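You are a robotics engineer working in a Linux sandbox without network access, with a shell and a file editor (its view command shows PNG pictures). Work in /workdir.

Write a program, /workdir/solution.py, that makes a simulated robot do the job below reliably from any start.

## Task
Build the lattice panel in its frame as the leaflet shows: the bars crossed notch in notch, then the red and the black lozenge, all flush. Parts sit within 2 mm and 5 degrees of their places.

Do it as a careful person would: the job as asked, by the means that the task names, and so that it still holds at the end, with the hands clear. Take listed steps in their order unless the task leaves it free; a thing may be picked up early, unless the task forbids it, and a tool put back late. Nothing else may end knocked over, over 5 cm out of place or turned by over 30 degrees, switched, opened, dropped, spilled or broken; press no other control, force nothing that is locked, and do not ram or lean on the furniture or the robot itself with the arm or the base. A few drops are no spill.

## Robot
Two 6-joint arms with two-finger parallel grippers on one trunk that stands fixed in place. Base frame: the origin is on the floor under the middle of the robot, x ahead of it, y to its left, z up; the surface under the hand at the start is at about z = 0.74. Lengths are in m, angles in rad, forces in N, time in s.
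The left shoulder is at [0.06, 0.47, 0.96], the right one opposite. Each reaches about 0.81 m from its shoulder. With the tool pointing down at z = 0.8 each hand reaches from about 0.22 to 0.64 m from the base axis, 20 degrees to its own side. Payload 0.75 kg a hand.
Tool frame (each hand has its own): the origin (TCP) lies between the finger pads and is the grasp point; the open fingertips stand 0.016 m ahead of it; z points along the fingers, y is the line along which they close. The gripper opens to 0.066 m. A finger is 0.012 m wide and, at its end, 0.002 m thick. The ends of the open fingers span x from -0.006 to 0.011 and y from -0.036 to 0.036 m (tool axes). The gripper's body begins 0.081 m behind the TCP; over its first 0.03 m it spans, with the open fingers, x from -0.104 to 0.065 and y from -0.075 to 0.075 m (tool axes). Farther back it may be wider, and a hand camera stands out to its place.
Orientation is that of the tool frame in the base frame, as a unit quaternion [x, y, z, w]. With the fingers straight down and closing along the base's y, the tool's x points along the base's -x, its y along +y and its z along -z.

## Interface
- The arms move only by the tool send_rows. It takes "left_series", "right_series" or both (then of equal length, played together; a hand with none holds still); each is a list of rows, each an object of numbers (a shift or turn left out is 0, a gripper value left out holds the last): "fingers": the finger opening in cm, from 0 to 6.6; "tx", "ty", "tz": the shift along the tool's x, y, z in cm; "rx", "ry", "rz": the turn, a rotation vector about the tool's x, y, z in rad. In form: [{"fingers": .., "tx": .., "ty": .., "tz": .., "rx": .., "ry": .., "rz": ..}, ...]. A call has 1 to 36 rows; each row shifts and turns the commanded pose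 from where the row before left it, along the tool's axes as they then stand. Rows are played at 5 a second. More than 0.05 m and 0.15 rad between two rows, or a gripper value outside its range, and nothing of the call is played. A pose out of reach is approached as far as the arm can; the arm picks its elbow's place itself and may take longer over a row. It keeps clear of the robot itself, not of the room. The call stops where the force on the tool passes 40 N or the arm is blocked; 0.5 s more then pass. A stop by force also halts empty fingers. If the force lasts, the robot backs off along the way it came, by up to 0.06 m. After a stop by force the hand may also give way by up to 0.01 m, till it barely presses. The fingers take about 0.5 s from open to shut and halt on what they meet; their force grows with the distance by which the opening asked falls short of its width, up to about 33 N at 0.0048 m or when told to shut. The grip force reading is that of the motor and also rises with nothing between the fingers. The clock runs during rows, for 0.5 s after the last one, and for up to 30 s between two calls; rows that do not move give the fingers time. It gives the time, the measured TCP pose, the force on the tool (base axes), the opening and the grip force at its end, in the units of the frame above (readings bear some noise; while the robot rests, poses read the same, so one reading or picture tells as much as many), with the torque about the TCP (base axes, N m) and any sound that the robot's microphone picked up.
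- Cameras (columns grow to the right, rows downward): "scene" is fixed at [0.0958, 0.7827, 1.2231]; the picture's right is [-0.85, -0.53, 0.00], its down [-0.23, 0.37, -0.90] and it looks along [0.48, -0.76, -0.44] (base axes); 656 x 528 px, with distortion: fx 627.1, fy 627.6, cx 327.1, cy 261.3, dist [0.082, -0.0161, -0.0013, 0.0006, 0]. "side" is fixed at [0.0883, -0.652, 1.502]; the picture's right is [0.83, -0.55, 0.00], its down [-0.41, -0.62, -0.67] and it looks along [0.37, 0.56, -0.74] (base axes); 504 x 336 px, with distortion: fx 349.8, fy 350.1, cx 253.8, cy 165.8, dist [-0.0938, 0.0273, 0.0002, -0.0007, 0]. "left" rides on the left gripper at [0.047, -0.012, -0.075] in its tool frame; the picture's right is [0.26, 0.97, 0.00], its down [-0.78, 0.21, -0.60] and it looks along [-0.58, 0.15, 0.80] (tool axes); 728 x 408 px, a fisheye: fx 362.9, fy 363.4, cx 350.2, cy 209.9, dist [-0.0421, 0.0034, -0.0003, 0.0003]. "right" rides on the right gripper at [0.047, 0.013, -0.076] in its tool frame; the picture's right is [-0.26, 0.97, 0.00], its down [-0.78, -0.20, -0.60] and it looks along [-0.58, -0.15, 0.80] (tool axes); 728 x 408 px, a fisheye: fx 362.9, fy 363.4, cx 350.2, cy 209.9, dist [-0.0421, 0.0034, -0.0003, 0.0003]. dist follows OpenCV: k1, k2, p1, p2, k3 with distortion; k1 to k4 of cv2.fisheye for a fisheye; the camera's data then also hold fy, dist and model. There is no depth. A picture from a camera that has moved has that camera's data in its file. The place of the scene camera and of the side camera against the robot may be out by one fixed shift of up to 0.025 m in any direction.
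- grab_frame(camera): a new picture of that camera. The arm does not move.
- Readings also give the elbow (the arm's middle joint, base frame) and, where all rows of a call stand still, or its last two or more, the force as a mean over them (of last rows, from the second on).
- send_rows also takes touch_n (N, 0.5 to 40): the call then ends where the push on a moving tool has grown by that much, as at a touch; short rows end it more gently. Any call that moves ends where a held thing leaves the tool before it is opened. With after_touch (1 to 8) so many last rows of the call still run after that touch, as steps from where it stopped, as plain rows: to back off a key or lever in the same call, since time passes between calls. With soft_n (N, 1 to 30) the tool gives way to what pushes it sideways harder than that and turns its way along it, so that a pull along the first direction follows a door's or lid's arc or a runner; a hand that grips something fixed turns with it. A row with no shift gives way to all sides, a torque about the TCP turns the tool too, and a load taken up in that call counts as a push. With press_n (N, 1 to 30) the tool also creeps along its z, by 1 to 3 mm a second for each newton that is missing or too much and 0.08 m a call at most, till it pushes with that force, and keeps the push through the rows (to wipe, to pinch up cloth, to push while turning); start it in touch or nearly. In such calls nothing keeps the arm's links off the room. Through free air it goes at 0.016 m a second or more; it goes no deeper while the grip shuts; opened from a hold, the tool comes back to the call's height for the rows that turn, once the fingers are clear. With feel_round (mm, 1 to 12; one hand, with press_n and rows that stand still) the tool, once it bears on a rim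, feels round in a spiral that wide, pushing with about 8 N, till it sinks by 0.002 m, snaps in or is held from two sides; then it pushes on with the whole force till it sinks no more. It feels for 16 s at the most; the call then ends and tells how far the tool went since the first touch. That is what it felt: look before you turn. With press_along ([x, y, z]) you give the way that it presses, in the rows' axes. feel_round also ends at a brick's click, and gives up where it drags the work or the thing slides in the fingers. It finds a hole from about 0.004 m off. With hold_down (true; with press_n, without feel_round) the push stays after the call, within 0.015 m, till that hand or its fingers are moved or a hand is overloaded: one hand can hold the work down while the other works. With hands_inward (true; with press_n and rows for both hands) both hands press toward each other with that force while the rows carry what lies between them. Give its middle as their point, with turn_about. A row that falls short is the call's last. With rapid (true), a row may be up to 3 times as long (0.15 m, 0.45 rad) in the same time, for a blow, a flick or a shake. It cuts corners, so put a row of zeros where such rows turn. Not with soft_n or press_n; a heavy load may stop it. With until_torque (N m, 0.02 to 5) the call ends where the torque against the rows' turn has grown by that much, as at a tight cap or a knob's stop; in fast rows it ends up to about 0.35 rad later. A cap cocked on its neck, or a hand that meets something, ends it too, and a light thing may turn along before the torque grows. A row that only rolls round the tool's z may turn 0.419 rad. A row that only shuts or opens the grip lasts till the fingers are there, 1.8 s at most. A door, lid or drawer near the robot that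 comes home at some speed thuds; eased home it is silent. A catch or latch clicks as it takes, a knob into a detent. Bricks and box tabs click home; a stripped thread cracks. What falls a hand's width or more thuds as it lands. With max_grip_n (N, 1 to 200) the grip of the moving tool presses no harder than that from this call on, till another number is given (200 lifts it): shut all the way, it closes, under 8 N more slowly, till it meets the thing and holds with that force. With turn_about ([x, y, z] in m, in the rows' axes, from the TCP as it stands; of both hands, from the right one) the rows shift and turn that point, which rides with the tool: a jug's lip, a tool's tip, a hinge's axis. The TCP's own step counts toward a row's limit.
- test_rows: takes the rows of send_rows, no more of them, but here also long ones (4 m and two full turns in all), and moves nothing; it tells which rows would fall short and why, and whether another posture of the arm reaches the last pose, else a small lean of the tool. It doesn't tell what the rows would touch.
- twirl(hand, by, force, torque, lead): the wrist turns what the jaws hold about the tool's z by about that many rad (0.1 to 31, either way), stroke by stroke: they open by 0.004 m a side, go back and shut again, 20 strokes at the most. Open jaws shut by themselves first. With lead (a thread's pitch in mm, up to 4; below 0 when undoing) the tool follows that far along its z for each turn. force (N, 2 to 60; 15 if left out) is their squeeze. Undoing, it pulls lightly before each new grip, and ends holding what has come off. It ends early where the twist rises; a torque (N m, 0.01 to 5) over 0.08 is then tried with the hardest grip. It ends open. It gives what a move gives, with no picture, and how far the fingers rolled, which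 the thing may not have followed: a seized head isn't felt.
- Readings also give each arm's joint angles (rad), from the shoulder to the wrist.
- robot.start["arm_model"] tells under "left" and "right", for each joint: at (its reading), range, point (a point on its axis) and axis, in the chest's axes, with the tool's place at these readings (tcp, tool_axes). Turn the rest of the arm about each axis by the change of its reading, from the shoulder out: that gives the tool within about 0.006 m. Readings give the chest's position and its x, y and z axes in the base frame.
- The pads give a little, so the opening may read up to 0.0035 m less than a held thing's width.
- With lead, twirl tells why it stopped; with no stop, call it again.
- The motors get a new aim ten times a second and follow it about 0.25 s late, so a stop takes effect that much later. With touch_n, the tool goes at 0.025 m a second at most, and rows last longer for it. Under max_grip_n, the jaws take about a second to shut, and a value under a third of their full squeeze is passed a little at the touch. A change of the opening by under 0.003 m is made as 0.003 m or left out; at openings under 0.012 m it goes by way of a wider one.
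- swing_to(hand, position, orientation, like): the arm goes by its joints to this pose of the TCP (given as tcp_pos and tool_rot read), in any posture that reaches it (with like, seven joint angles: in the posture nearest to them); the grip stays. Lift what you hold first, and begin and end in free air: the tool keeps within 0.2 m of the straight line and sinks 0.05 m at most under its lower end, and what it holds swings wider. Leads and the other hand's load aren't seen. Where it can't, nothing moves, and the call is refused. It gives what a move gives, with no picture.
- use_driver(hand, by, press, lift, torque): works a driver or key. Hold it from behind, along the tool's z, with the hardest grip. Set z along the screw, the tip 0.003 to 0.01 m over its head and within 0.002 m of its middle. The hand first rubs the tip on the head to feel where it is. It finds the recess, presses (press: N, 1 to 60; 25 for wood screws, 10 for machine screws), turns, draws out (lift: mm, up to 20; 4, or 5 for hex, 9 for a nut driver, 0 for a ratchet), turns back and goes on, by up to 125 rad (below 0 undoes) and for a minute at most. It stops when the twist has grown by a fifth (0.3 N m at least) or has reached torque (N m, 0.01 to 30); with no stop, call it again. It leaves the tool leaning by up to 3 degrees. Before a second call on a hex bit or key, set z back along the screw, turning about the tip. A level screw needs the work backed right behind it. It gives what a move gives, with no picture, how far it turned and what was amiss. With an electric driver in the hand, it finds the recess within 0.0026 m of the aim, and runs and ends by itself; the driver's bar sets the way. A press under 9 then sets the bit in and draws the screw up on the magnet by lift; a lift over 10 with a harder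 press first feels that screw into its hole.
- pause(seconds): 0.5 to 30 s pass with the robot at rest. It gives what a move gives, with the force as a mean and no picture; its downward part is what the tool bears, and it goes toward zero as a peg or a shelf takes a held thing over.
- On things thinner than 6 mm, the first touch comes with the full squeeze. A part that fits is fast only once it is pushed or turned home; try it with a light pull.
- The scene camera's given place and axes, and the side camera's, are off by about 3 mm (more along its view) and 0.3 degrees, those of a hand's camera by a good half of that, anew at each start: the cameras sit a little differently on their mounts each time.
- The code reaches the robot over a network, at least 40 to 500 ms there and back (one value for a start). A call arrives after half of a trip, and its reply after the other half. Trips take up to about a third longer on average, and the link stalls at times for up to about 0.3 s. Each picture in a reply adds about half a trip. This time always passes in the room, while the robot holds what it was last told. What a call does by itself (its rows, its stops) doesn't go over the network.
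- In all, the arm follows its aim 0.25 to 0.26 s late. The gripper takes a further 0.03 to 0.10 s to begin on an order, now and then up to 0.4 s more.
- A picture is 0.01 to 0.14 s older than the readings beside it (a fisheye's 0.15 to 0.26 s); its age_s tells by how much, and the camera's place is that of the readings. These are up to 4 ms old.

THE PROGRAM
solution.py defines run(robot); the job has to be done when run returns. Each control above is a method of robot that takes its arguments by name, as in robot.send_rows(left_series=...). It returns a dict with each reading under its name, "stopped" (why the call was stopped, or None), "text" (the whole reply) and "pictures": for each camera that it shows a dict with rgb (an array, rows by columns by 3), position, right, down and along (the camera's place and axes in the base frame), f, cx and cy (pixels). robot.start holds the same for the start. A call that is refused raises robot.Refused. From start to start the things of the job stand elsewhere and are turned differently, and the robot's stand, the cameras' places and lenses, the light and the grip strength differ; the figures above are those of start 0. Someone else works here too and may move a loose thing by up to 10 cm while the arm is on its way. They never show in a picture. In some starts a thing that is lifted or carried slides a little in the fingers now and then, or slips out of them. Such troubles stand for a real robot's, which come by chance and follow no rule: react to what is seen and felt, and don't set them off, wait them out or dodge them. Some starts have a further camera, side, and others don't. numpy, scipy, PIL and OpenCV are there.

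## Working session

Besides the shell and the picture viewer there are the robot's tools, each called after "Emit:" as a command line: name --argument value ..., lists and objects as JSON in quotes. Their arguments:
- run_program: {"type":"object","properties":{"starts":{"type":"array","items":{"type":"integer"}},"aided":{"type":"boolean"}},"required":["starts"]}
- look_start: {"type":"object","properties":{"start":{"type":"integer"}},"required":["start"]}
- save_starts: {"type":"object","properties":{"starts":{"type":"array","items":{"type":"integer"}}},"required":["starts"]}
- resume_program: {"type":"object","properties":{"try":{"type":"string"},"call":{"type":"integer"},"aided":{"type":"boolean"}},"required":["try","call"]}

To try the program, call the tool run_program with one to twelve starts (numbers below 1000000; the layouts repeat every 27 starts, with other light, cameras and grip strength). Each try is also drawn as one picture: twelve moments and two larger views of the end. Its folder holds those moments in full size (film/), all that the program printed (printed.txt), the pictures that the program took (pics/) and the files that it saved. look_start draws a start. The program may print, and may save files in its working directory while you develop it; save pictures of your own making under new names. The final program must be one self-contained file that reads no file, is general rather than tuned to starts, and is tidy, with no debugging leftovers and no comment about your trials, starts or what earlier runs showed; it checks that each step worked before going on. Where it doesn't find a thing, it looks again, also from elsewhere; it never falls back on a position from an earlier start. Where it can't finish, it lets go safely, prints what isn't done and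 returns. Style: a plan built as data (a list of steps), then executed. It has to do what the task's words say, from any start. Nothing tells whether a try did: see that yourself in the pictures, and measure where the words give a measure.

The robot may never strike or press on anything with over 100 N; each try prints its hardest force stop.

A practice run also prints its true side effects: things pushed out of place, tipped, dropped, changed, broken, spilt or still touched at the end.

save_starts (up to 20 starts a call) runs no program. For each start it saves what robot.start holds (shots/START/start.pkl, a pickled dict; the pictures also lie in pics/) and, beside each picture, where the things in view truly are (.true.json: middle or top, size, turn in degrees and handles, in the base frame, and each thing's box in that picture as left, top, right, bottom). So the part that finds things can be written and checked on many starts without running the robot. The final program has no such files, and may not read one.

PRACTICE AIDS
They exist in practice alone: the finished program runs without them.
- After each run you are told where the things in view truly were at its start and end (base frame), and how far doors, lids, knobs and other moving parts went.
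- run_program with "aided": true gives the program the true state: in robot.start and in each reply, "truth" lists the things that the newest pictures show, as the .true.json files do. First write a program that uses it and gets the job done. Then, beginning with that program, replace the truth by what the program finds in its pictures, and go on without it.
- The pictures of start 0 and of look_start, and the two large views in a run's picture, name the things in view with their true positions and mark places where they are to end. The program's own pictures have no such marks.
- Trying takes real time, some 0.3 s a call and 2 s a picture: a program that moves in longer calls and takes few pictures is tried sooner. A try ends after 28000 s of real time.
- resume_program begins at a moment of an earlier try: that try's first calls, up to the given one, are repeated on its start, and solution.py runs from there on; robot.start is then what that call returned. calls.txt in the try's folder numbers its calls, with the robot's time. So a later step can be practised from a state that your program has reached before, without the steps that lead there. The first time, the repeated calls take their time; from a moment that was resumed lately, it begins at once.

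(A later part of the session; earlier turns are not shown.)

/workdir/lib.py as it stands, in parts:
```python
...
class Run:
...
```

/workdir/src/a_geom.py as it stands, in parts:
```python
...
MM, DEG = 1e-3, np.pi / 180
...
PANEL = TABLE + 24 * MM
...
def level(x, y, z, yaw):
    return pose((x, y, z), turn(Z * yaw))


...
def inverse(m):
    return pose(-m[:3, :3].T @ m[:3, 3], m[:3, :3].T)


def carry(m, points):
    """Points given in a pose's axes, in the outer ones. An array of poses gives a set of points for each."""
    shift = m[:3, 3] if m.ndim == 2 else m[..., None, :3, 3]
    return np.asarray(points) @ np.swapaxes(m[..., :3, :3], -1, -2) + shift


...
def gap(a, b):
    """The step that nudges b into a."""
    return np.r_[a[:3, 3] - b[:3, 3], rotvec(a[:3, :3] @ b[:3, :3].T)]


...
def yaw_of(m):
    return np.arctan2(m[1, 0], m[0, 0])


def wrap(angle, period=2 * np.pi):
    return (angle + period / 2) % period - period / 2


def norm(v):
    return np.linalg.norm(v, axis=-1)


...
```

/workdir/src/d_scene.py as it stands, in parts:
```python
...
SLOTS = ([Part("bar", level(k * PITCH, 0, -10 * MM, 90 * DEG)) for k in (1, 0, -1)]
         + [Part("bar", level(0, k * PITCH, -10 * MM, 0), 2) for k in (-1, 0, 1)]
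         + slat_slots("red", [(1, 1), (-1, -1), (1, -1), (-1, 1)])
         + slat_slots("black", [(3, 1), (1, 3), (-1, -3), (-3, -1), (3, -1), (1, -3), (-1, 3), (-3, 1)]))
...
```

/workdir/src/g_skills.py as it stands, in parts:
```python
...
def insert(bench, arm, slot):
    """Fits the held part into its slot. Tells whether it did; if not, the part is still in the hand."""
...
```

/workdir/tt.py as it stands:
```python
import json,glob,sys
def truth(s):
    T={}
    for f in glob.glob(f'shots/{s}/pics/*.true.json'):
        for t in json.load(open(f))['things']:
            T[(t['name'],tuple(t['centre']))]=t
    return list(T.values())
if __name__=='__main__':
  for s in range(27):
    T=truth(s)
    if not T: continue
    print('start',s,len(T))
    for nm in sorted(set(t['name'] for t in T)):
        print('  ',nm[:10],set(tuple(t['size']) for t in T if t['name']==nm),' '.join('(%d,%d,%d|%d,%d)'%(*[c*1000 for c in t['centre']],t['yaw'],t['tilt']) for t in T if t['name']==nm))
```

View /workdir/v/a.png

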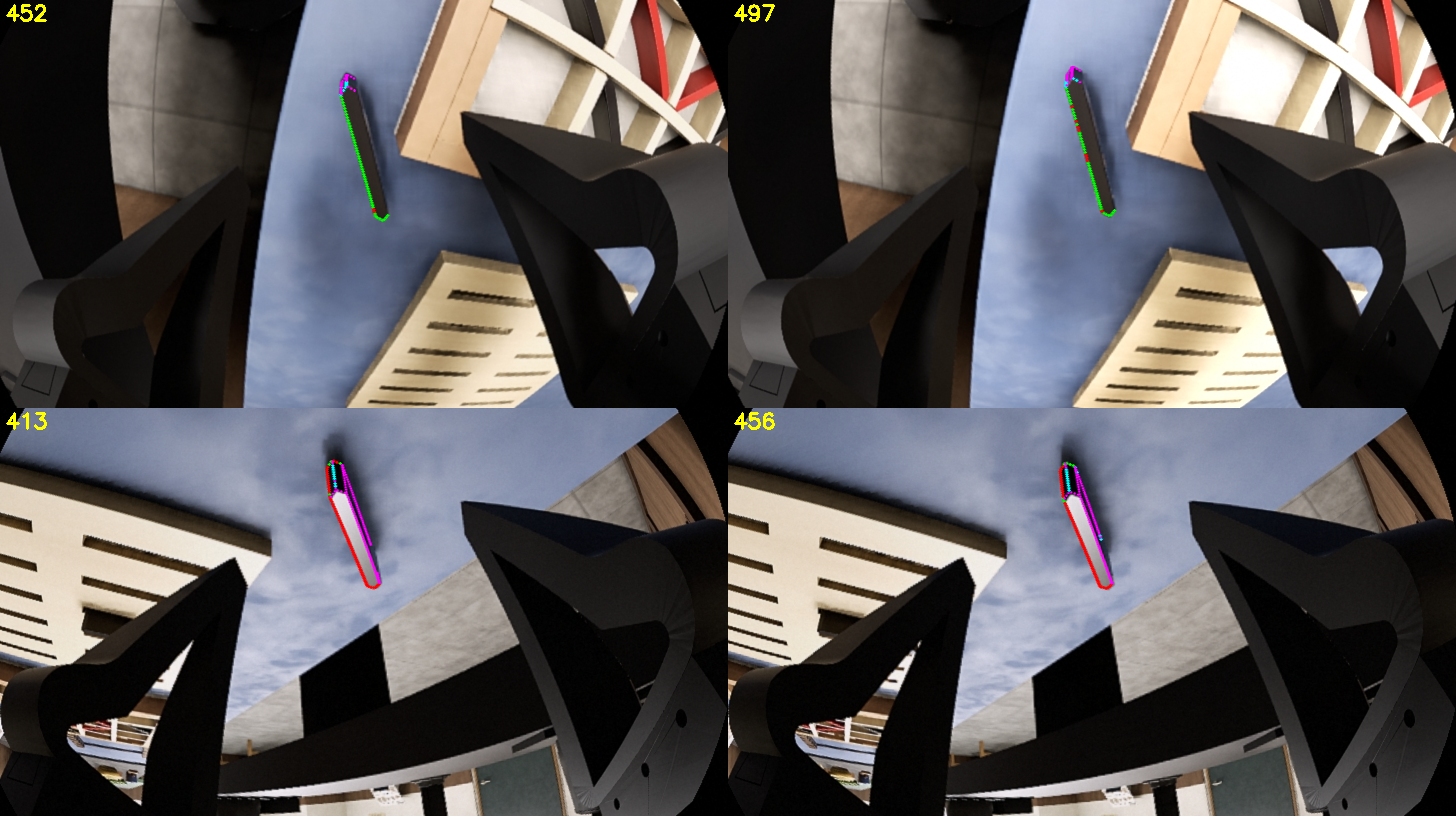

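```bash
cd /workdir; cat > dev/ev.py <<'E'
from lib import *
# end state by the truth in the log: worst error of each slot's part; and things that moved by themselves
KIND={'notched lattice bar':'bar','red lacquered slat':'red','black lacquered slat':'black'}
def frames(R): return [(i+1,c['out']['truth']) for i,c in enumerate(R.calls) if c.get('out',{}).get('truth')]
if __name__=='__main__':
  for d in sorted(glob.glob('runs/'+sys.argv[1])):
    if not os.path.exists(d+'/log.pkl'): continue
    R=Run(os.path.basename(d));last={};F0=None
    cal=[n for n in R.notes if n['tag']=='cal']
    y=yaw_of(cal[0]['frame']) if cal else 0
    for i,T in frames(R):
        f=[t for t in T if t['name']=='lattice frame']
        if not f: continue
        f=f[0];F=level(*f['centre'][:2],PANEL,y+wrap(f['yaw']*DEG-y,np.pi/2));y=yaw_of(F);F0=F if F0 is None else F0
        for t in T:
            if t['name'] in KIND:
                p=carry(inverse(F),t['centre'])
                for k,s in enumerate(SLOTS):
                    if s.kind==KIND[t['name']] and norm(p-s.place[:3,3])<.012 and abs(wrap(t['yaw']*DEG-y-yaw_of(s.place),np.pi))<.3:
                        last[k]=(i,(p-s.place[:3,3])/MM,wrap(t['yaw']*DEG-y-yaw_of(s.place),np.pi)/DEG,min(t['tilt'],180-t['tilt']))
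    if F0 is None: print(d[5:],'no truth');continue
    print(d[5:],len(last),'seen; oldest',min([v[0] for v in last.values()],default=0),'of',len(R.calls),'max xy %.1f z %.1f yaw %.0f tilt %.0f'%tuple(np.max([(norm(v[1][:2]),v[1][2],abs(v[2]),v[3]) for v in last.values()] or [(0,0,0,0)],0)),'frame moved %.0f mm %.0f deg'%(norm(gap(F,F0)[:2])/MM,gap(F,F0)[5]/DEG),'missing',[k for k in range(18) if k not in last])
E
./r dev/ev.py '022*'
cat > dev/tmp.py <<'E'
from lib import *
sys.path.insert(0,'dev')
from ev import KIND
rows=[]
for d in sorted(glob.glob('runs/022*')):
    R=Run(os.path.basename(d))
    for n in R.notes:
        if n['tag']=='held':
            T=R.calls[n['call']-1]['out'].get('truth') or []
            P=n['pose'] if n['support']>.55 else n['guess']
            T=[t for t in T if KIND.get(t['name'])==n['shape'] and norm(t['centre']-P[:3,3])<.02]
            if T:
                t=T[0];e=(t['centre']-P[:3,3])@P[:3,:3]/MM
                tilt=np.arccos(abs(P[2,2]).clip(0,1))/DEG
                rows.append((n['shape'],n['support'],e,min(t['tilt'],180-t['tilt'])-tilt,d[5:],n['call']))
        if n['tag']=='loose' and norm(n['step'][:2])>5*MM: print('moved',d,n['call'],n['step'][:3]/MM)
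for k in ('bar','red','black'):
    for lo,hi in ((0,.55),(.55,.8),(.8,1.1)):
        r=[x for x in rows if x[0]==k and lo<=x[1]<hi]
        if r: print(k,lo,len(r),'rms',np.sqrt(np.mean([np.r_[x[2],x[3]]**2 for x in r],0)),'max',np.max([abs(np.r_[x[2],x[3]]) for x in r],0))
for x in rows:
    if abs(x[3])>4 or abs(x[2]).max()>3.5: print(x)
E
./r dev/tmp.py
```

```text
022_start10 15 seen; oldest 492 of 492 max xy 1.9 z -0.0 yaw 1 tilt 0 frame moved 17 mm -0 deg missing [11, 13, 14]
022_start11 15 seen; oldest 435 of 441 max xy 1.0 z -0.0 yaw 1 tilt 0 frame moved 47 mm -1 deg missing [12, 16, 17]
022_start12 15 seen; oldest 504 of 510 max xy 1.0 z -0.0 yaw 1 tilt 0 frame moved 17 mm 2 deg missing [10, 13, 16]
022_start16 15 seen; oldest 504 of 504 max xy 1.4 z -0.0 yaw 1 tilt 0 frame moved 86 mm -1 deg missing [11, 15, 16]
022_start2 15 seen; oldest 468 of 474 max xy 1.4 z -0.0 yaw 1 tilt 0 frame moved 22 mm -3 deg missing [11, 12, 15]
022_start4 15 seen; oldest 625 of 631 max xy 1.4 z -0.0 yaw 1 tilt 0 frame moved 9 mm 1 deg missing [12, 13, 16]
022_start5 15 seen; oldest 529 of 535 max xy 1.3 z -0.0 yaw 1 tilt 0 frame moved 8 mm 0 deg missing [12, 15, 16]
022_start7 15 seen; oldest 588 of 588 max xy 0.8 z -0.0 yaw 1 tilt 0 frame moved 18 mm -3 deg missing [10, 14, 16]
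022_start9 15 seen; oldest 576 of 576 max xy 1.5 z -0.0 yaw 1 tilt 0 frame moved 9 mm 1 deg missing [10, 13, 15]
moved runs/022_start10 370 [-3.79  3.63 -0.56]
moved runs/022_start4 499 [-4.21 -4.53 -0.06]
moved runs/022_start9 545 [ 1.2   5.68 -0.11]
bar 0.55 2 rms [5.44 3.84 0.62 0.56] max [5.66 4.43 0.68 0.6 ]
bar 0.8 112 rms [4.53 4.66 0.96 0.49] max [ 9.55 11.26  3.1   1.24]
red 0 1 rms [5.36 0.24 1.08 0.25] max [5.36 0.24 1.08 0.25]
red 0.55 2 rms [2.41 5.38 1.23 0.66] max [3.25 7.5  1.63 0.74]
red 0.8 65 rms [4.67 4.04 1.31 0.64] max [10.99  8.09  5.86  2.08]
black 0 21 rms [3.94 3.83 1.45 0.6 ] max [8.28 7.71 2.76 2.32]
black 0.55 25 rms [5.86 3.86 0.95 0.63] max [14.22  8.01  2.16  0.94]
black 0.8 65 rms [5.42 4.72 1.03 1.6 ] max [16.69 10.43  2.47  5.75]
('bar', np.float64(1.0), array([-5.69, 11.26,  0.6 ]), np.float64(0.4235386294547262), '022_start10', 64)
('bar', np.float64(1.0), array([-7.89, -4.35, -0.03]), np.float64(-0.1979095047938795), '022_start10', 66)
('bar', np.float64(1.0), array([-6.29, 10.89,  1.55]), np.float64(-0.19725791577570773), '022_start10', 82)
('bar', np.float64(1.0), array([-6.57, -4.44, -0.16]), np.float64(-0.27054722049065394), '022_start10', 84)
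('bar', np.float64(1.0), array([-5.07, 10.64,  0.51]), np.float64(-0.11382660013464023), '022_start10', 100)
('bar', np.float64(0.9534883720930233), array([-5.93, -4.19,  0.78]), np.float64(-0.4486953334682325), '022_start10', 102)
('bar', np.float64(0.8913043478260869), array([ -8.47, -10.71,  -0.84]), np.float64(-0.2531323747602119), '022_start10', 118)
('bar', np.float64(0.8913043478260869), array([-3.35, -7.68, -1.04]), np.float64(-0.3737708935506786), '022_start10', 120)
('bar', np.float64(1.0), array([ -7.68, -10.81,  -1.24]), np.float64(-0.5277277967989346), '022_start10', 136)
('bar', np.float64(0.9130434782608695), array([-2.97, -7.39, -0.74]), np.float64(0.5669848956073457), '022_start10', 138)
('bar', np.float64(0.9782608695652174), array([ -6.7 , -10.42,  -1.21]), np.float64(-0.3478615727119391), '022_start10', 154)
('bar', np.float64(0.8043478260869565), array([-4.16, -7.47, -0.37]), np.float64(0.6029346124012145), '022_start10', 156)
('red', np.float64(1.0), array([3.75, 3.64, 1.26]), np.float64(-0.4483530756343692), '022_start10', 173)
('red', np.float64(1.0), array([5.32, 1.78, 0.5 ]), np.float64(-0.6592355821036846), '022_start10', 175)
('red', np.float64(0.967741935483871), array([-5.31, -1.76,  0.13]), np.float64(-0.41925208460227237), '022_start10', 189)
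('red', np.float64(0.9032258064516129), array([-8.5 ,  2.92,  0.67]), np.float64(0.37173809793774504), '022_start10', 191)
('red', np.float64(0.9473684210526315), array([-2.83,  6.11,  1.46]), np.float64(-0.03643333971356537), '022_start10', 209)
('red', np.float64(1.0), array([5.32, 2.36, 0.22]), np.float64(-0.5283161268573697), '022_start10', 211)
('red', np.float64(1.0), array([-5.45, -1.53,  0.12]), np.float64(-0.32214317661220415), '022_start10', 225)
('red', np.float64(1.0), array([-8.02,  2.71,  1.21]), np.float64(0.48972368365585695), '022_start10', 227)
('red', np.float64(0.9795918367346939), array([6.58, 7.27, 1.88]), np.float64(-0.5874793590383353), '022_start10', 244)
('red', np.float64(0.98), array([4.  , 6.52, 0.97]), np.float64(-0.8050954402328299), '022_start10', 246)
('red', np.float64(0.7804878048780488), array([-1.01,  7.5 ,  1.63]), np.float64(0.571989420653876), '022_start10', 264)
('red', np.float64(0.8780487804878049), array([1.82, 7.34, 0.95]), np.float64(0.798860128880296), '022_start10', 266)
('black', np.float64(0.9142857142857143), array([-2.81,  6.54, -1.66]), np.float64(0.3017958724219362), '022_start10', 283)
('black', np.float64(0.9117647058823529), array([-8.03,  3.37, -0.72]), np.float64(-0.22090078213109102), '022_start10', 285)
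('black', np.float64(1.0), array([-0.76,  6.06,  1.53]), np.float64(-0.20072908663081193), '022_start10', 337)
('black', np.float64(1.0), array([-6.15,  2.85,  0.28]), np.float64(-0.18955581246927145), '022_start10', 339)
('black', np.float64(0.9444444444444444), array([-0.63,  6.97,  0.82]), np.float64(-0.4170155426439914), '022_start10', 395)
('black', np.float64(0.9444444444444444), array([3.33, 6.71, 0.48]), np.float64(-0.06768499405948222), '022_start10', 397)
('black', np.float64(1.0), array([-1.58,  6.35,  1.47]), np.float64(0.2974691044044675), '022_start10', 413)
('black', np.float64(0.7105263157894737), array([5.46, 1.32, 0.41]), np.float64(0.6052647708310148), '022_start10', 415)
('black', np.float64(0.9032258064516129), array([-6.83, -0.19, -0.41]), np.float64(-0.656449840126352), '022_start10', 429)
('black', np.float64(0.9032258064516129), array([ 0.69,  8.79, -0.82]), np.float64(0.40883450768627727), '022_start10', 431)
('black', np.float64(0.64), array([-1.34,  6.13,  1.43]), np.float64(0.22740637288081267), '022_start10', 450)
('black', np.float64(0.34), array([ 8.28,  1.31, -0.63]), np.float64(0.49629623235247167), '022_start10', 452)
('black', np.float64(0.7741935483870968), array([-6.68,  0.65,  0.47]), np.float64(-0.47661975645912147), '022_start10', 466)
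('black', np.float64(0.7096774193548387), array([-1.36, -8.01,  0.82]), np.float64(0.9439905278109414), '022_start10', 468)
('bar', np.float64(1.0), array([-7.93,  5.83,  0.96]), np.float64(-0.6195372923665459), '022_start11', 63)
('bar', np.float64(0.7833333333333333), array([-5.66, -4.43,  0.68]), np.float64(-0.5072193027357145), '022_start11', 65)
('bar', np.float64(1.0), array([-6.73,  6.05,  0.84]), np.float64(-0.4889406229336938), '022_start11', 81)
('bar', np.float64(0.8333333333333334), array([-4.37, -4.98,  0.75]), np.float64(-0.7220295683961422), '022_start11', 83)
('bar', np.float64(1.0), array([-6.65,  5.76, -0.09]), np.float64(0.5038263476205442), '022_start11', 99)
('bar', np.float64(0.9354838709677419), array([-3.86, -3.97,  1.37]), np.float64(-0.2663001344229905), '022_start11', 101)
('bar', np.float64(1.0), array([-9.24, -5.58, -0.25]), np.float64(-0.6416480794990134), '022_start11', 117)
('bar', np.float64(0.9130434782608695), array([-7.12, -4.85, -0.39]), np.float64(0.3839658270180015), '022_start11', 119)
('bar', np.float64(1.0), array([-8.3 , -6.32, -0.67]), np.float64(-0.35778634652723884), '022_start11', 135)
('bar', np.float64(0.9230769230769231), array([-5.5 , -3.88, -1.09]), np.float64(-0.21642103544479083), '022_start11', 137)
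('bar', np.float64(1.0), array([-8.36, -5.72, -1.05]), np.float64(-0.4046080927663559), '022_start11', 153)
('bar', np.float64(0.9032258064516129), array([-6.16, -4.68, -1.3 ]), np.float64(-0.37154359568092), '022_start11', 155)
('red', np.float64(0.8461538461538461), array([-0.6 ,  4.97, -0.36]), np.float64(-0.10027156686201709), '022_start11', 172)
('red', np.float64(1.0), array([3.51, 3.56, 1.05]), np.float64(0.20759009675201168), '022_start11', 174)
('red', np.float64(1.0), array([-4.33, -2.91,  0.89]), np.float64(0.6143064406379586), '022_start11', 188)
('red', np.float64(1.0), array([-7.78, -0.28,  0.34]), np.float64(-0.4066852924720187), '022_start11', 190)
('red', np.float64(0.8947368421052632), array([-5.46,  6.52,  0.03]), np.float64(0.2972001745816445), '022_start11', 207)
('red', np.float64(0.15789473684210525), array([5.36, 0.24, 1.08]), np.float64(-0.2547911274214602), '022_start11', 209)
('red', np.float64(1.0), array([ 0.11,  8.09, -0.49]), np.float64(-0.9083443239162573), '022_start11', 225)
('red', np.float64(1.0), array([0.43, 7.01, 0.33]), np.float64(0.4563341872647221), '022_start11', 227)
('red', np.float64(0.8157894736842105), array([0.13, 4.89, 0.32]), np.float64(-0.6468933191467301), '022_start11', 243)
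('red', np.float64(0.8378378378378378), array([-0.79,  7.03,  1.15]), np.float64(0.0984993001153961), '022_start11', 245)
('black', np.float64(0.6363636363636364), array([-6.33,  0.48, -0.93]), np.float64(0.6891610669508679), '022_start11', 263)
('black', np.float64(0.6222222222222222), array([-8.23,  0.52, -1.65]), np.float64(0.7507449620884104), '022_start11', 265)
('black', np.float64(0.2), array([-3.27,  4.82,  1.29]), np.float64(-0.5099306247580414), '022_start11', 282)
('black', np.float64(0.125), array([3.  , 3.51, 1.84]), np.float64(0.5366856494712927), '022_start11', 284)
('black', np.float64(0.9444444444444444), array([-4.81, -3.26,  0.6 ]), np.float64(-1.2571794249727246), '022_start11', 298)
('black', np.float64(0.8378378378378378), array([-8.1 ,  0.16, -0.2 ]), np.float64(-0.09851689920336093), '022_start11', 300)
('black', np.float64(0.8611111111111112), array([-4.61,  2.28,  0.74]), np.float64(-4.954273242605586), '022_start11', 335)
('black', np.float64(0.8), array([-5.19,  0.97,  1.93]), np.float64(4.554995702970325), '022_start11', 337)
('black', np.float64(0.7435897435897436), array([-6.46,  4.97, -0.05]), np.float64(-0.43979824904613873), '022_start11', 353)
('black', np.float64(0.7894736842105263), array([-1.12,  6.97,  0.5 ]), np.float64(0.4627874491652877), '022_start11', 355)
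('black', np.float64(0.0), array([-0.53,  4.89,  0.73]), np.float64(-0.4423559259579992), '022_start11', 372)
('black', np.float64(0.9), array([-0.05,  6.44,  1.98]), np.float64(-0.3549341863451488), '022_start11', 374)
('black', np.float64(1.0), array([-7.43,  6.18,  2.  ]), np.float64(-0.6995750537977566), '022_start12', 50)
('black', np.float64(1.0), array([-10.11,   6.53,   1.96]), np.float64(-0.34244689711868376), '022_start12', 52)
('bar', np.float64(1.0), array([ 1.67, -7.3 ,  1.15]), np.float64(-0.5233995769518648), '022_start12', 78)
('bar', np.float64(0.8769230769230769), array([ 5.81, -2.9 , -0.42]), np.float64(-0.4738320593516369), '022_start12', 80)
('bar', np.float64(1.0), array([ 0.04, -6.95,  1.24]), np.float64(-0.389109410631514), '022_start12', 99)
('bar', np.float64(0.9552238805970149), array([ 6.09, -3.71,  0.24]), np.float64(0.38729235578675414), '022_start12', 101)
('bar', np.float64(1.0), array([-0.07, -6.62,  0.97]), np.float64(-0.5804203560166089), '022_start12', 117)
('bar', np.float64(0.6865671641791045), array([ 5.2 , -3.14,  0.54]), np.float64(-0.6001438186646597), '022_start12', 119)
('bar', np.float64(1.0), array([ 1.15,  7.23, -1.22]), np.float64(-0.239112443463643), '022_start12', 135)
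('bar', np.float64(0.8266666666666667), array([-5.05,  5.31, -0.51]), np.float64(-0.06197063458822798), '022_start12', 137)
('bar', np.float64(1.0), array([ 1.1 ,  6.85, -0.28]), np.float64(-0.033042964756569156), '022_start12', 153)
('bar', np.float64(0.9342105263157895), array([-3.46,  4.9 , -0.36]), np.float64(0.8267685569245807), '022_start12', 155)
('bar', np.float64(1.0), array([ 0.16,  6.98, -0.47]), np.float64(-0.11500363734915263), '022_start12', 171)
('bar', np.float64(0.8103448275862069), array([-3.34,  4.88,  0.03]), np.float64(-0.46306218497525586), '022_start12', 173)
('red', np.float64(0.8888888888888888), array([-10.91,  -7.41,   1.62]), np.float64(-0.3076824271875982), '022_start12', 226)
('red', np.float64(0.9722222222222222), array([ 0.76, -6.94, -0.12]), np.float64(0.731727788863505), '022_start12', 228)
('red', np.float64(1.0), array([-10.99,  -6.38,   1.5 ]), np.float64(-0.17715414221010256), '022_start12', 264)
('red', np.float64(0.90625), array([-7.21, -0.35,  1.44]), np.float64(-0.3419727621837933), '022_start12', 266)
('black', np.float64(0.9142857142857143), array([-10.68,   6.59,   0.87]), np.float64(-0.4484051531123622), '022_start12', 323)
('black', np.float64(0.8857142857142857), array([-4.07, 10.04,  1.51]), np.float64(0.6787426880377738), '022_start12', 325)
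('black', np.float64(0.8048780487804879), array([ 0.97, -6.77, -0.58]), np.float64(-0.4029522317295252), '022_start12', 339)
('black', np.float64(0.75), array([ 0.77, -6.04,  0.38]), np.float64(-0.7114217987919014), '022_start12', 341)
('black', np.float64(0.9375), array([-15.01,   6.89,   0.63]), np.float64(0.5654808359096719), '022_start12', 359)
('black', np.float64(1.0), array([-2.35, -7.49,  0.03]), np.float64(-0.4845067318472935), '022_start12', 361)
('black', np.float64(1.0), array([-2.3 , -7.21,  2.47]), np.float64(-0.269178789625109), '022_start12', 374)
('black', np.float64(0.96875), array([-11.36,  -6.  ,   1.28]), np.float64(0.4728639885791629), '022_start12', 430)
('black', np.float64(1.0), array([-9.65,  0.99,  1.61]), np.float64(-0.2378382952808175), '022_start12', 432)
('black', np.float64(0.875), array([ -8.83, -10.43,   0.95]), np.float64(1.041195166867023), '022_start12', 470)
('black', np.float64(0.7317073170731707), array([-14.22,   1.28,   0.74]), np.float64(0.8749937881220524), '022_start12', 472)
('black', np.float64(0.8857142857142857), array([-16.69,   1.98,   1.83]), np.float64(0.6100477537027754), '022_start12', 485)
('black', np.float64(1.0), array([-6.5,  0.5,  0.5]), np.float64(-0.19143851057672118), '022_start12', 487)
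('bar', np.float64(0.95), array([ 1.02, -4.59,  0.9 ]), np.float64(-0.22467766599021044), '022_start16', 80)
('bar', np.float64(1.0), array([ 1.58, -4.11,  0.7 ]), np.float64(-0.16212857845734258), '022_start16', 99)
('bar', np.float64(0.9523809523809523), array([ 0.49, -4.94,  1.32]), np.float64(-0.272024617432925), '022_start16', 118)
('bar', np.float64(1.0), array([-4.79,  0.47, -1.2 ]), np.float64(-0.6583185500222156), '022_start16', 136)
('bar', np.float64(1.0), array([-4.61,  2.87, -0.49]), np.float64(-0.5707791245810437), '022_start16', 152)
('bar', np.float64(0.9782608695652174), array([-5.64,  0.45, -1.05]), np.float64(-0.24983778094222955), '022_start16', 154)
('bar', np.float64(1.0), array([-4.  ,  3.45,  0.05]), np.float64(-0.40163314235704833), '022_start16', 173)
('bar', np.float64(0.9565217391304348), array([-4.77, -0.15, -0.95]), np.float64(0.9307022102479993), '022_start16', 175)
('red', np.float64(1.0), array([-5.18, -1.64,  0.76]), np.float64(0.6549464167451854), '022_start16', 193)
('red', np.float64(0.9090909090909091), array([1.23, 6.67, 1.25]), np.float64(0.128355628091273), '022_start16', 195)
('red', np.float64(0.9696969696969697), array([ 0.64, -4.04,  0.68]), np.float64(-0.8976793344875822), '022_start16', 209)
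('red', np.float64(0.8055555555555556), array([-4.92, -0.86,  0.92]), np.float64(-0.21099467688276163), '022_start16', 229)
('red', np.float64(0.8378378378378378), array([-3.73, -4.27, -1.57]), np.float64(0.56461458733393), '022_start16', 231)
('red', np.float64(0.9354838709677419), array([-5.43, -1.01, -0.59]), np.float64(-0.5567361913231103), '022_start16', 247)
('red', np.float64(1.0), array([-3.64,  4.58,  0.34]), np.float64(-0.22637781464601142), '022_start16', 249)
('red', np.float64(0.873015873015873), array([-3.6 ,  0.39, -5.86]), np.float64(0.656424817100131), '022_start16', 265)
('red', np.float64(0.8888888888888888), array([-5.04,  1.46, -0.32]), np.float64(-0.42589107478578114), '022_start16', 267)
('red', np.float64(0.8235294117647058), array([-3.64,  0.56,  1.66]), np.float64(-1.1523881032152161), '022_start16', 275)
('red', np.float64(0.8529411764705882), array([-4.67, -0.65,  2.42]), np.float64(-0.6923552631633533), '022_start16', 278)
('red', np.float64(0.9696969696969697), array([-4.01,  0.01,  0.85]), np.float64(-0.7357921865087212), '022_start16', 291)
('black', np.float64(1.0), array([-5.13, -0.61, -0.35]), np.float64(-0.5357006824686531), '022_start16', 310)
('black', np.float64(1.0), array([ 1.91,  6.74, -0.57]), np.float64(-0.5461997362948087), '022_start16', 312)
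('black', np.float64(0.9117647058823529), array([-0.78, -4.72,  0.48]), np.float64(-2.715400539439961), '022_start16', 326)
('black', np.float64(0.027777777777777776), array([-5.65,  3.93,  1.14]), np.float64(0.14653824972486862), '022_start16', 384)
('black', np.float64(0.9142857142857143), array([-4.32, -3.66, -1.35]), np.float64(0.5593303391610399), '022_start16', 386)
('black', np.float64(0.18181818181818182), array([-5.46,  5.64,  1.43]), np.float64(0.1531763558106758), '022_start16', 421)
('black', np.float64(0.08823529411764706), array([-4.64,  4.39,  2.15]), np.float64(-0.15965279617490175), '022_start16', 423)
('black', np.float64(0.6857142857142857), array([-4.87, -2.94,  0.35]), np.float64(-0.6747892948565675), '022_start16', 477)
('black', np.float64(0.7142857142857143), array([-2.71,  5.42,  2.16]), np.float64(0.4117905723583475), '022_start16', 479)
('red', np.float64(0.9714285714285714), array([-1.53,  4.23, -0.29]), np.float64(-0.282335825232944), '022_start2', 50)
('red', np.float64(1.0), array([-3.56,  3.82, -0.9 ]), np.float64(-0.3309473686860679), '022_start2', 52)
('bar', np.float64(0.9230769230769231), array([-5.87,  4.18,  0.95]), np.float64(0.816437344470775), '022_start2', 78)
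('bar', np.float64(0.9846153846153847), array([-5.2 , -3.56,  1.13]), np.float64(0.6740543115257681), '022_start2', 80)
('bar', np.float64(1.0), array([-9.55, -1.52,  0.81]), np.float64(-0.5433181606726126), '022_start2', 97)
('bar', np.float64(1.0), array([-4.38, -3.74, -0.34]), np.float64(0.7715290100472564), '022_start2', 99)
('bar', np.float64(1.0), array([-5.11,  5.52,  0.38]), np.float64(-0.7509076215517317), '022_start2', 115)
('bar', np.float64(0.8695652173913043), array([-4.52, -4.32, -0.41]), np.float64(0.6138674638905958), '022_start2', 117)
('bar', np.float64(0.9733333333333334), array([-6.83, -4.12, -1.29]), np.float64(-0.4478173584025951), '022_start2', 135)
('bar', np.float64(0.88), array([-3.64,  4.1 , -0.9 ]), np.float64(-0.09638162529410835), '022_start2', 137)
('bar', np.float64(0.9777777777777777), array([ 4.7 , -2.81, -0.13]), np.float64(-0.38725412271274867), '022_start2', 151)
('bar', np.float64(0.8666666666666667), array([-3.97, -3.27, -0.23]), np.float64(0.44012253833793524), '022_start2', 153)
('bar', np.float64(0.9743589743589743), array([-6.91, -4.68, -0.87]), np.float64(-0.5493171479745521), '022_start2', 170)
('bar', np.float64(0.9230769230769231), array([-4.32, -4.81, -1.31]), np.float64(0.7379328110675085), '022_start2', 172)
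('bar', np.float64(1.0), array([-6.51, -4.57, -1.2 ]), np.float64(-0.7191436235825279), '022_start2', 188)
('bar', np.float64(0.9342105263157895), array([-4.55, -3.95, -1.14]), np.float64(0.6564211730216635), '022_start2', 190)
('red', np.float64(1.0), array([-4.09,  4.66,  0.5 ]), np.float64(-0.5248916256460684), '022_start2', 244)
('red', np.float64(1.0), array([ 1.46,  4.88, -0.99]), np.float64(0.150947982732328), '022_start2', 246)
('red', np.float64(1.0), array([-3.4 ,  3.7 ,  0.13]), np.float64(-0.34447982571163227), '022_start2', 262)
('red', np.float64(1.0), array([ 0.97,  4.68, -1.2 ]), np.float64(-0.2828173592008212), '022_start2', 264)
('black', np.float64(0.5813953488372093), array([-6.59,  1.16, -0.06]), np.float64(-0.7226256380197487), '022_start2', 280)
('black', np.float64(0.5227272727272727), array([ 2.85,  4.09, -0.91]), np.float64(0.44578002077265), '022_start2', 282)
('black', np.float64(0.6388888888888888), array([-4.55, -6.72,  0.34]), np.float64(0.4380376774683594), '022_start2', 296)
('black', np.float64(0.6388888888888888), array([-7.87,  0.53,  0.56]), np.float64(-0.7345074089359368), '022_start2', 298)
('black', np.float64(0.6), array([-7.39, -1.24,  0.03]), np.float64(-0.52014385396655), '022_start2', 368)
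('black', np.float64(0.6857142857142857), array([-7.73, -1.49, -1.91]), np.float64(0.8074150668241975), '022_start2', 370)
('black', np.float64(1.0), array([ 1.72,  4.87, -0.19]), np.float64(-1.2445663660917454), '022_start2', 388)
('black', np.float64(0.9696969696969697), array([ 2.2 ,  5.06, -1.26]), np.float64(-0.21575499957842426), '022_start2', 390)
('black', np.float64(0.6764705882352942), array([-3.54,  3.19, -0.33]), np.float64(0.36167855950334227), '022_start2', 427)
('black', np.float64(0.6176470588235294), array([ 0.38,  4.75, -0.49]), np.float64(0.7659377022121243), '022_start2', 429)
('black', np.float64(0.3055555555555556), array([-7.71, -1.23, -0.09]), np.float64(-0.3737865523961684), '022_start2', 445)
('black', np.float64(0.42857142857142855), array([-1.65,  4.9 ,  0.34]), np.float64(-0.32051714868627035), '022_start2', 447)
('bar', np.float64(0.9777777777777777), array([-2.86,  4.65,  1.77]), np.float64(0.3975957944322952), '022_start4', 53)
('bar', np.float64(0.9393939393939394), array([-2.  ,  5.11,  1.32]), np.float64(0.15310596123733822), '022_start4', 72)
('bar', np.float64(0.927536231884058), array([-0.55,  4.81,  0.36]), np.float64(0.8646558788010612), '022_start4', 90)
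('bar', np.float64(1.0), array([ 0.37, -4.83, -1.48]), np.float64(0.5539110159757663), '022_start4', 109)
('bar', np.float64(0.9866666666666667), array([-0.22,  5.44, -0.4 ]), np.float64(-0.3562442326510827), '022_start4', 123)
('bar', np.float64(0.88), array([ 4.74, -1.38, -0.47]), np.float64(-0.3754781954865391), '022_start4', 125)
('bar', np.float64(0.9358974358974359), array([ 4.05, -1.03, -0.92]), np.float64(0.2059418877195086), '022_start4', 144)
('bar', np.float64(0.922077922077922), array([ 3.98, -1.48, -1.62]), np.float64(0.8357800370990953), '022_start4', 164)
('red', np.float64(1.0), array([ 6.29,  2.82, -0.04]), np.float64(-0.4273187726141843), '022_start4', 254)
('red', np.float64(0.8108108108108109), array([ 5.5 , -4.14, -1.34]), np.float64(0.9054075136816077), '022_start4', 256)
('black', np.float64(0.3902439024390244), array([ 2.09,  7.71, -0.46]), np.float64(-0.41365786410355615), '022_start4', 307)
('black', np.float64(0.9230769230769231), array([-0.81, -6.02,  0.83]), np.float64(-2.5585822419429296), '022_start4', 309)
('black', np.float64(1.0), array([-0.33,  5.68,  0.28]), np.float64(0.25273923348010496), '022_start4', 323)
('black', np.float64(0.972972972972973), array([1.51, 4.35, 0.46]), np.float64(0.8115116485175378), '022_start4', 325)
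('black', np.float64(0.6666666666666666), array([ 5.99,  1.02, -0.6 ]), np.float64(-0.8041936639753061), '022_start4', 399)
('black', np.float64(0.9722222222222222), array([ 4.33, -3.33, -0.39]), np.float64(-2.0551516256591786), '022_start4', 401)
('black', np.float64(0.6216216216216216), array([ 6.84,  1.74, -0.1 ]), np.float64(-0.6473250953843536), '022_start4', 610)
('black', np.float64(0.8888888888888888), array([ 4.29, -3.85, -1.34]), np.float64(0.5959777738813252), '022_start4', 612)
('bar', np.float64(1.0), array([-6.05,  3.84,  1.62]), np.float64(-0.2797008215922397), '022_start5', 63)
('bar', np.float64(0.9090909090909091), array([-0.51, -5.72,  0.75]), np.float64(0.806264340464134), '022_start5', 65)
('bar', np.float64(1.0), array([-5.23,  3.74,  1.4 ]), np.float64(-0.47501027467605295), '022_start5', 81)
('bar', np.float64(0.8333333333333334), array([-0.34, -5.61,  0.57]), np.float64(-0.28559464988701677), '022_start5', 83)
('bar', np.float64(1.0), array([-5.5 ,  3.82,  1.26]), np.float64(-0.5867099691633443), '022_start5', 99)
('bar', np.float64(0.9104477611940298), array([-0.66, -6.14,  0.32]), np.float64(0.4862381190762983), '022_start5', 101)
('bar', np.float64(0.9733333333333334), array([-6.52, -2.97, -1.16]), np.float64(-0.30071132038390147), '022_start5', 117)
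('bar', np.float64(0.96), array([-5.29, -1.2 , -0.27]), np.float64(-0.24506864299390468), '022_start5', 119)
('bar', np.float64(1.0), array([-6.14, -3.85, -1.43]), np.float64(0.4374663673245026), '022_start5', 135)
('bar', np.float64(0.9821428571428571), array([-5.34, -0.82, -0.04]), np.float64(-0.08382399184814153), '022_start5', 137)
('bar', np.float64(0.9824561403508771), array([-5.87, -3.25, -1.07]), np.float64(-0.3376885581311297), '022_start5', 153)
('bar', np.float64(0.9473684210526315), array([-4.62, -0.95, -0.23]), np.float64(-0.1623971719362516), '022_start5', 155)
('red', np.float64(0.967741935483871), array([-5.93,  2.05,  0.94]), np.float64(0.39759494210691027), '022_start5', 208)
('red', np.float64(0.967741935483871), array([-6.  , -1.4 ,  1.33]), np.float64(-0.22754370720222014), '022_start5', 210)
('red', np.float64(0.8461538461538461), array([-5.76, -0.9 ,  0.52]), np.float64(-1.100462603991799), '022_start5', 224)
('red', np.float64(0.8974358974358975), array([-5.75, -3.79,  1.4 ]), np.float64(0.48542295384107503), '022_start5', 226)
('black', np.float64(0.62), array([-4.9 ,  1.61,  0.15]), np.float64(-0.7918489567199042), '022_start5', 331)
('black', np.float64(0.5882352941176471), array([-5.46, -3.36,  1.49]), np.float64(0.3747202711707668), '022_start5', 333)
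('black', np.float64(1.0), array([-6.1 , -5.07,  0.69]), np.float64(-1.9890138122119954), '022_start5', 386)
('black', np.float64(1.0), array([-7.1 , -0.82, -0.22]), np.float64(2.8066488594305565), '022_start5', 388)
('black', np.float64(0.825), array([-4.6 ,  1.52, -0.01]), np.float64(-0.6443279153493299), '022_start5', 402)
('black', np.float64(0.925), array([-5.71, -3.45, -0.95]), np.float64(-2.5953922487033148), '022_start5', 404)
('black', np.float64(0.8888888888888888), array([-4.43, -2.4 ,  0.45]), np.float64(-1.1221539225499768), '022_start5', 494)
('black', np.float64(0.9444444444444444), array([-5.37, -0.95, -1.55]), np.float64(-0.35298373280229134), '022_start5', 496)
('black', np.float64(0.8571428571428571), array([-4.9 ,  0.47,  0.55]), np.float64(-5.752458228191204), '022_start5', 510)
('black', np.float64(0.8205128205128205), array([-3.5 ,  3.32,  1.13]), np.float64(2.820901802999777), '022_start5', 512)
('bar', np.float64(0.9361702127659575), array([-5.22, -0.32, -0.23]), np.float64(-0.03816693933773077), '022_start7', 65)
('bar', np.float64(0.9545454545454546), array([-4.16,  0.05,  0.32]), np.float64(0.5931986216708955), '022_start7', 84)
('bar', np.float64(0.9777777777777777), array([-3.65,  0.9 ,  1.64]), np.float64(0.7343432013509807), '022_start7', 102)
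('bar', np.float64(0.98), array([-1.95, -3.86, -0.53]), np.float64(-0.4142989683922997), '022_start7', 119)
('bar', np.float64(0.8979591836734694), array([-3.78, -0.37, -3.1 ]), np.float64(0.5816632610245936), '022_start7', 121)
('bar', np.float64(0.9701492537313433), array([3.99, 2.96, 0.36]), np.float64(-0.38545306150028863), '022_start7', 135)
('bar', np.float64(0.8923076923076924), array([ 3.62, -3.6 ,  0.41]), np.float64(-0.3512861988067914), '022_start7', 137)
('bar', np.float64(0.8979591836734694), array([ 0.36, -3.74, -1.83]), np.float64(1.2432787572967303), '022_start7', 157)
('red', np.float64(1.0), array([5.93, 4.11, 0.21]), np.float64(-0.30121586595432454), '022_start7', 194)
('red', np.float64(0.9705882352941176), array([ 3.74, -3.91, -0.78]), np.float64(-0.7069540651779792), '022_start7', 196)
('red', np.float64(0.9411764705882353), array([-3.51,  0.32,  3.55]), np.float64(-2.0810920139929237), '022_start7', 210)
('red', np.float64(1.0), array([ 5.12,  4.48, -0.16]), np.float64(-0.6108146834674457), '022_start7', 231)
('red', np.float64(0.9473684210526315), array([-1.04,  4.16, -0.53]), np.float64(-0.08097993889502873), '022_start7', 233)
('red', np.float64(0.9), array([ 6.77, -5.3 , -0.78]), np.float64(-0.40070318903876156), '022_start7', 268)
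('red', np.float64(0.8780487804878049), array([ 5.56,  0.55, -1.17]), np.float64(0.4055063636569537), '022_start7', 270)
('black', np.float64(0.9210526315789473), array([-1.33,  7.24, -0.16]), np.float64(-2.0711303050911183), '022_start7', 321)
('black', np.float64(0.8947368421052632), array([ 2.7 , -3.61, -1.67]), np.float64(1.4606251909440409), '022_start7', 323)
('black', np.float64(0.9142857142857143), array([-3.76,  0.72,  0.63]), np.float64(-0.40633470712256003), '022_start7', 337)
('black', np.float64(0.8235294117647058), array([-4.07,  2.76, -1.52]), np.float64(-0.1733927437653379), '022_start7', 339)
('black', np.float64(1.0), array([-2.03,  7.87,  0.  ]), np.float64(-1.3343050936222833), '022_start7', 356)
('black', np.float64(1.0), array([-1.72,  4.39, -0.79]), np.float64(2.662343090976533), '022_start7', 358)
('black', np.float64(1.0), array([ 4.88,  1.06, -0.66]), np.float64(-0.1529188725313333), '022_start7', 374)
('black', np.float64(0.7948717948717948), array([-0.85,  4.12, -0.25]), np.float64(0.09020756287356535), '022_start7', 376)
('black', np.float64(0.2564102564102564), array([-0.63,  6.07,  0.53]), np.float64(-0.4159159468247937), '022_start7', 412)
('black', np.float64(0.9722222222222222), array([4.22, 0.69, 0.41]), np.float64(-2.490437303474029), '022_start7', 414)
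('black', np.float64(0.075), array([-3.95,  3.49,  1.58]), np.float64(-0.28621200464615243), '022_start7', 549)
('bar', np.float64(1.0), array([-3.72,  1.09, -0.67]), np.float64(0.9219716690691647), '022_start9', 120)
('bar', np.float64(0.9833333333333333), array([-3.73,  1.58, -0.68]), np.float64(-0.5642959716068114), '022_start9', 138)
('bar', np.float64(0.9830508474576272), array([-3.84,  0.84, -1.42]), np.float64(0.1722925375487202), '022_start9', 140)
('black', np.float64(0.03225806451612903), array([3.7 , 0.05, 0.4 ]), np.float64(-0.1568479278015861), '022_start9', 534)
```

```bash
cd /workdir; cat > dev/tmp.py <<'E'
from lib import *
sys.path.insert(0,'dev')
from ev import frames
for r in ('022_start16','022_start11','022_start12'):
    R=Run(r);last=None;out=[]
    for i,T in frames(R):
        f=[t for t in T if t['name']=='lattice frame']
        if f and (last is None or norm(np.array(f[0]['centre'])-last)>.006): last=np.array(f[0]['centre']);out.append('%d:(%.0f %.0f|%.0f)'%(i,*last[:2]/MM,f[0]['yaw']))
    print(r,' '.join(out),[(n['call'],n['tag'],(n['shift'][:2]/MM).round().tolist() if 'shift' in n else (n['frame'][:2,3]/MM).round().tolist()) for n in R.notes if n['tag'] in('drag','cal')])
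E
./r dev/tmp.py; ./r dev/l1.py 022_start16 485 510 | cut -c1-150
```

```text
022_start16 76:(394 25|-83) 496:(470 -2|-83) 497:(476 -2|-84) [(43, 'cal', [495.0, 3.0]), (58, 'drag', [-100.0, 20.0]), (489, 'drag', [90.0, -24.0])]
022_start11 61:(402 39|-176) 433:(441 47|-178) 434:(447 51|-177) [(43, 'cal', [469.0, 54.0]), (43, 'drag', [-60.0, -20.0]), (426, 'drag', [57.0, 20.0])]
022_start12 1:(517 66|-90) 65:(407 43|-90) 66:(395 38|-90) 502:(487 73|-88) 503:(500 67|-88) [(43, 'cal', [521.0, 74.0]), (58, 'drag', [-120.0, -30.0]), (496, 'drag', [109.0, 25.0])]
489 0s frame sup 0.81 seen 0.00 [-1.1  1.4 -0.3 -0.  -0.   0.1]
489 0s slot sup [77. 73. 73.] seen 0.00 ends [0.2 0.5]
489 0s step == put the frame back
489 0s drag left [ 90.3 -24.2   0. ] [-122.   87.  -10.]
492 0s frame sup 0.84 seen 0.00 [ 0.  -0.1  0.1  0.  -0.1 -0. ]
498 886s dragged [8. 5. 0.] [-3.6 -2.7 -0.1  0.1  0.6 -1.6]
502 0s frame sup 0.86 seen 0.00 [ 0.  -0.5 -0.3  0.1  0.1 -0.3]
502 0s step == take the hands away
```

```bash
cd /workdir; cat > dev/tmp.py <<'E'
from lib import *
sys.path.insert(0,'dev')
from ev import frames
# things that appear at a new place while no hand is near
for d in sorted(glob.glob('runs/022*')+glob.glob('runs/020*')):
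    R=Run(os.path.basename(d));F=[(0,R.start.get('truth') or [])]+frames(R);out=[]
    st=[n for n in R.notes if n['tag']=='stock'][0]
    T0=F[0][1];off=np.zeros(3)
    for t in T0:
        if 'slat' in t['name'] or 'bar' in t['name']:
            e=min(norm(p['place'][:2,3]-t['centre'][:2]) for p in st['loose'])
            if e>.022: out.append('%s %s %.0f'%(t['name'][:5],t['centre'],e/MM))
        elif 'frame' in t['name'] and norm(st['frame'][:2,3]-t['centre'][:2])>.015: out.append('frame')
    print(d[5:],len(T0),out,sorted({t['name'] for _,T in F for t in T})[:0])
print(sorted({t['name'] for _,T in frames(Run('022_start2')) for t in T}))
E
./r dev/tmp.py
```

```text
020_start1 16 [] []
020_start13 0 [] []
020_start15 0 [] []
020_start19 16 [] []
020_start20 16 [] []
020_start22 16 [] []
020_start3 16 [] []
020_start6 0 [] []
020_start8 16 [] []
022_start10 16 [] []
022_start11 0 [] []
022_start12 16 [] []
022_start16 0 [] []
022_start2 16 [] []
022_start4 16 [] []
022_start5 16 [] []
022_start7 16 [] []
022_start9 16 [] []
['black lacquered slat', 'lattice frame', 'notched lattice bar', 'red lacquered slat']
```

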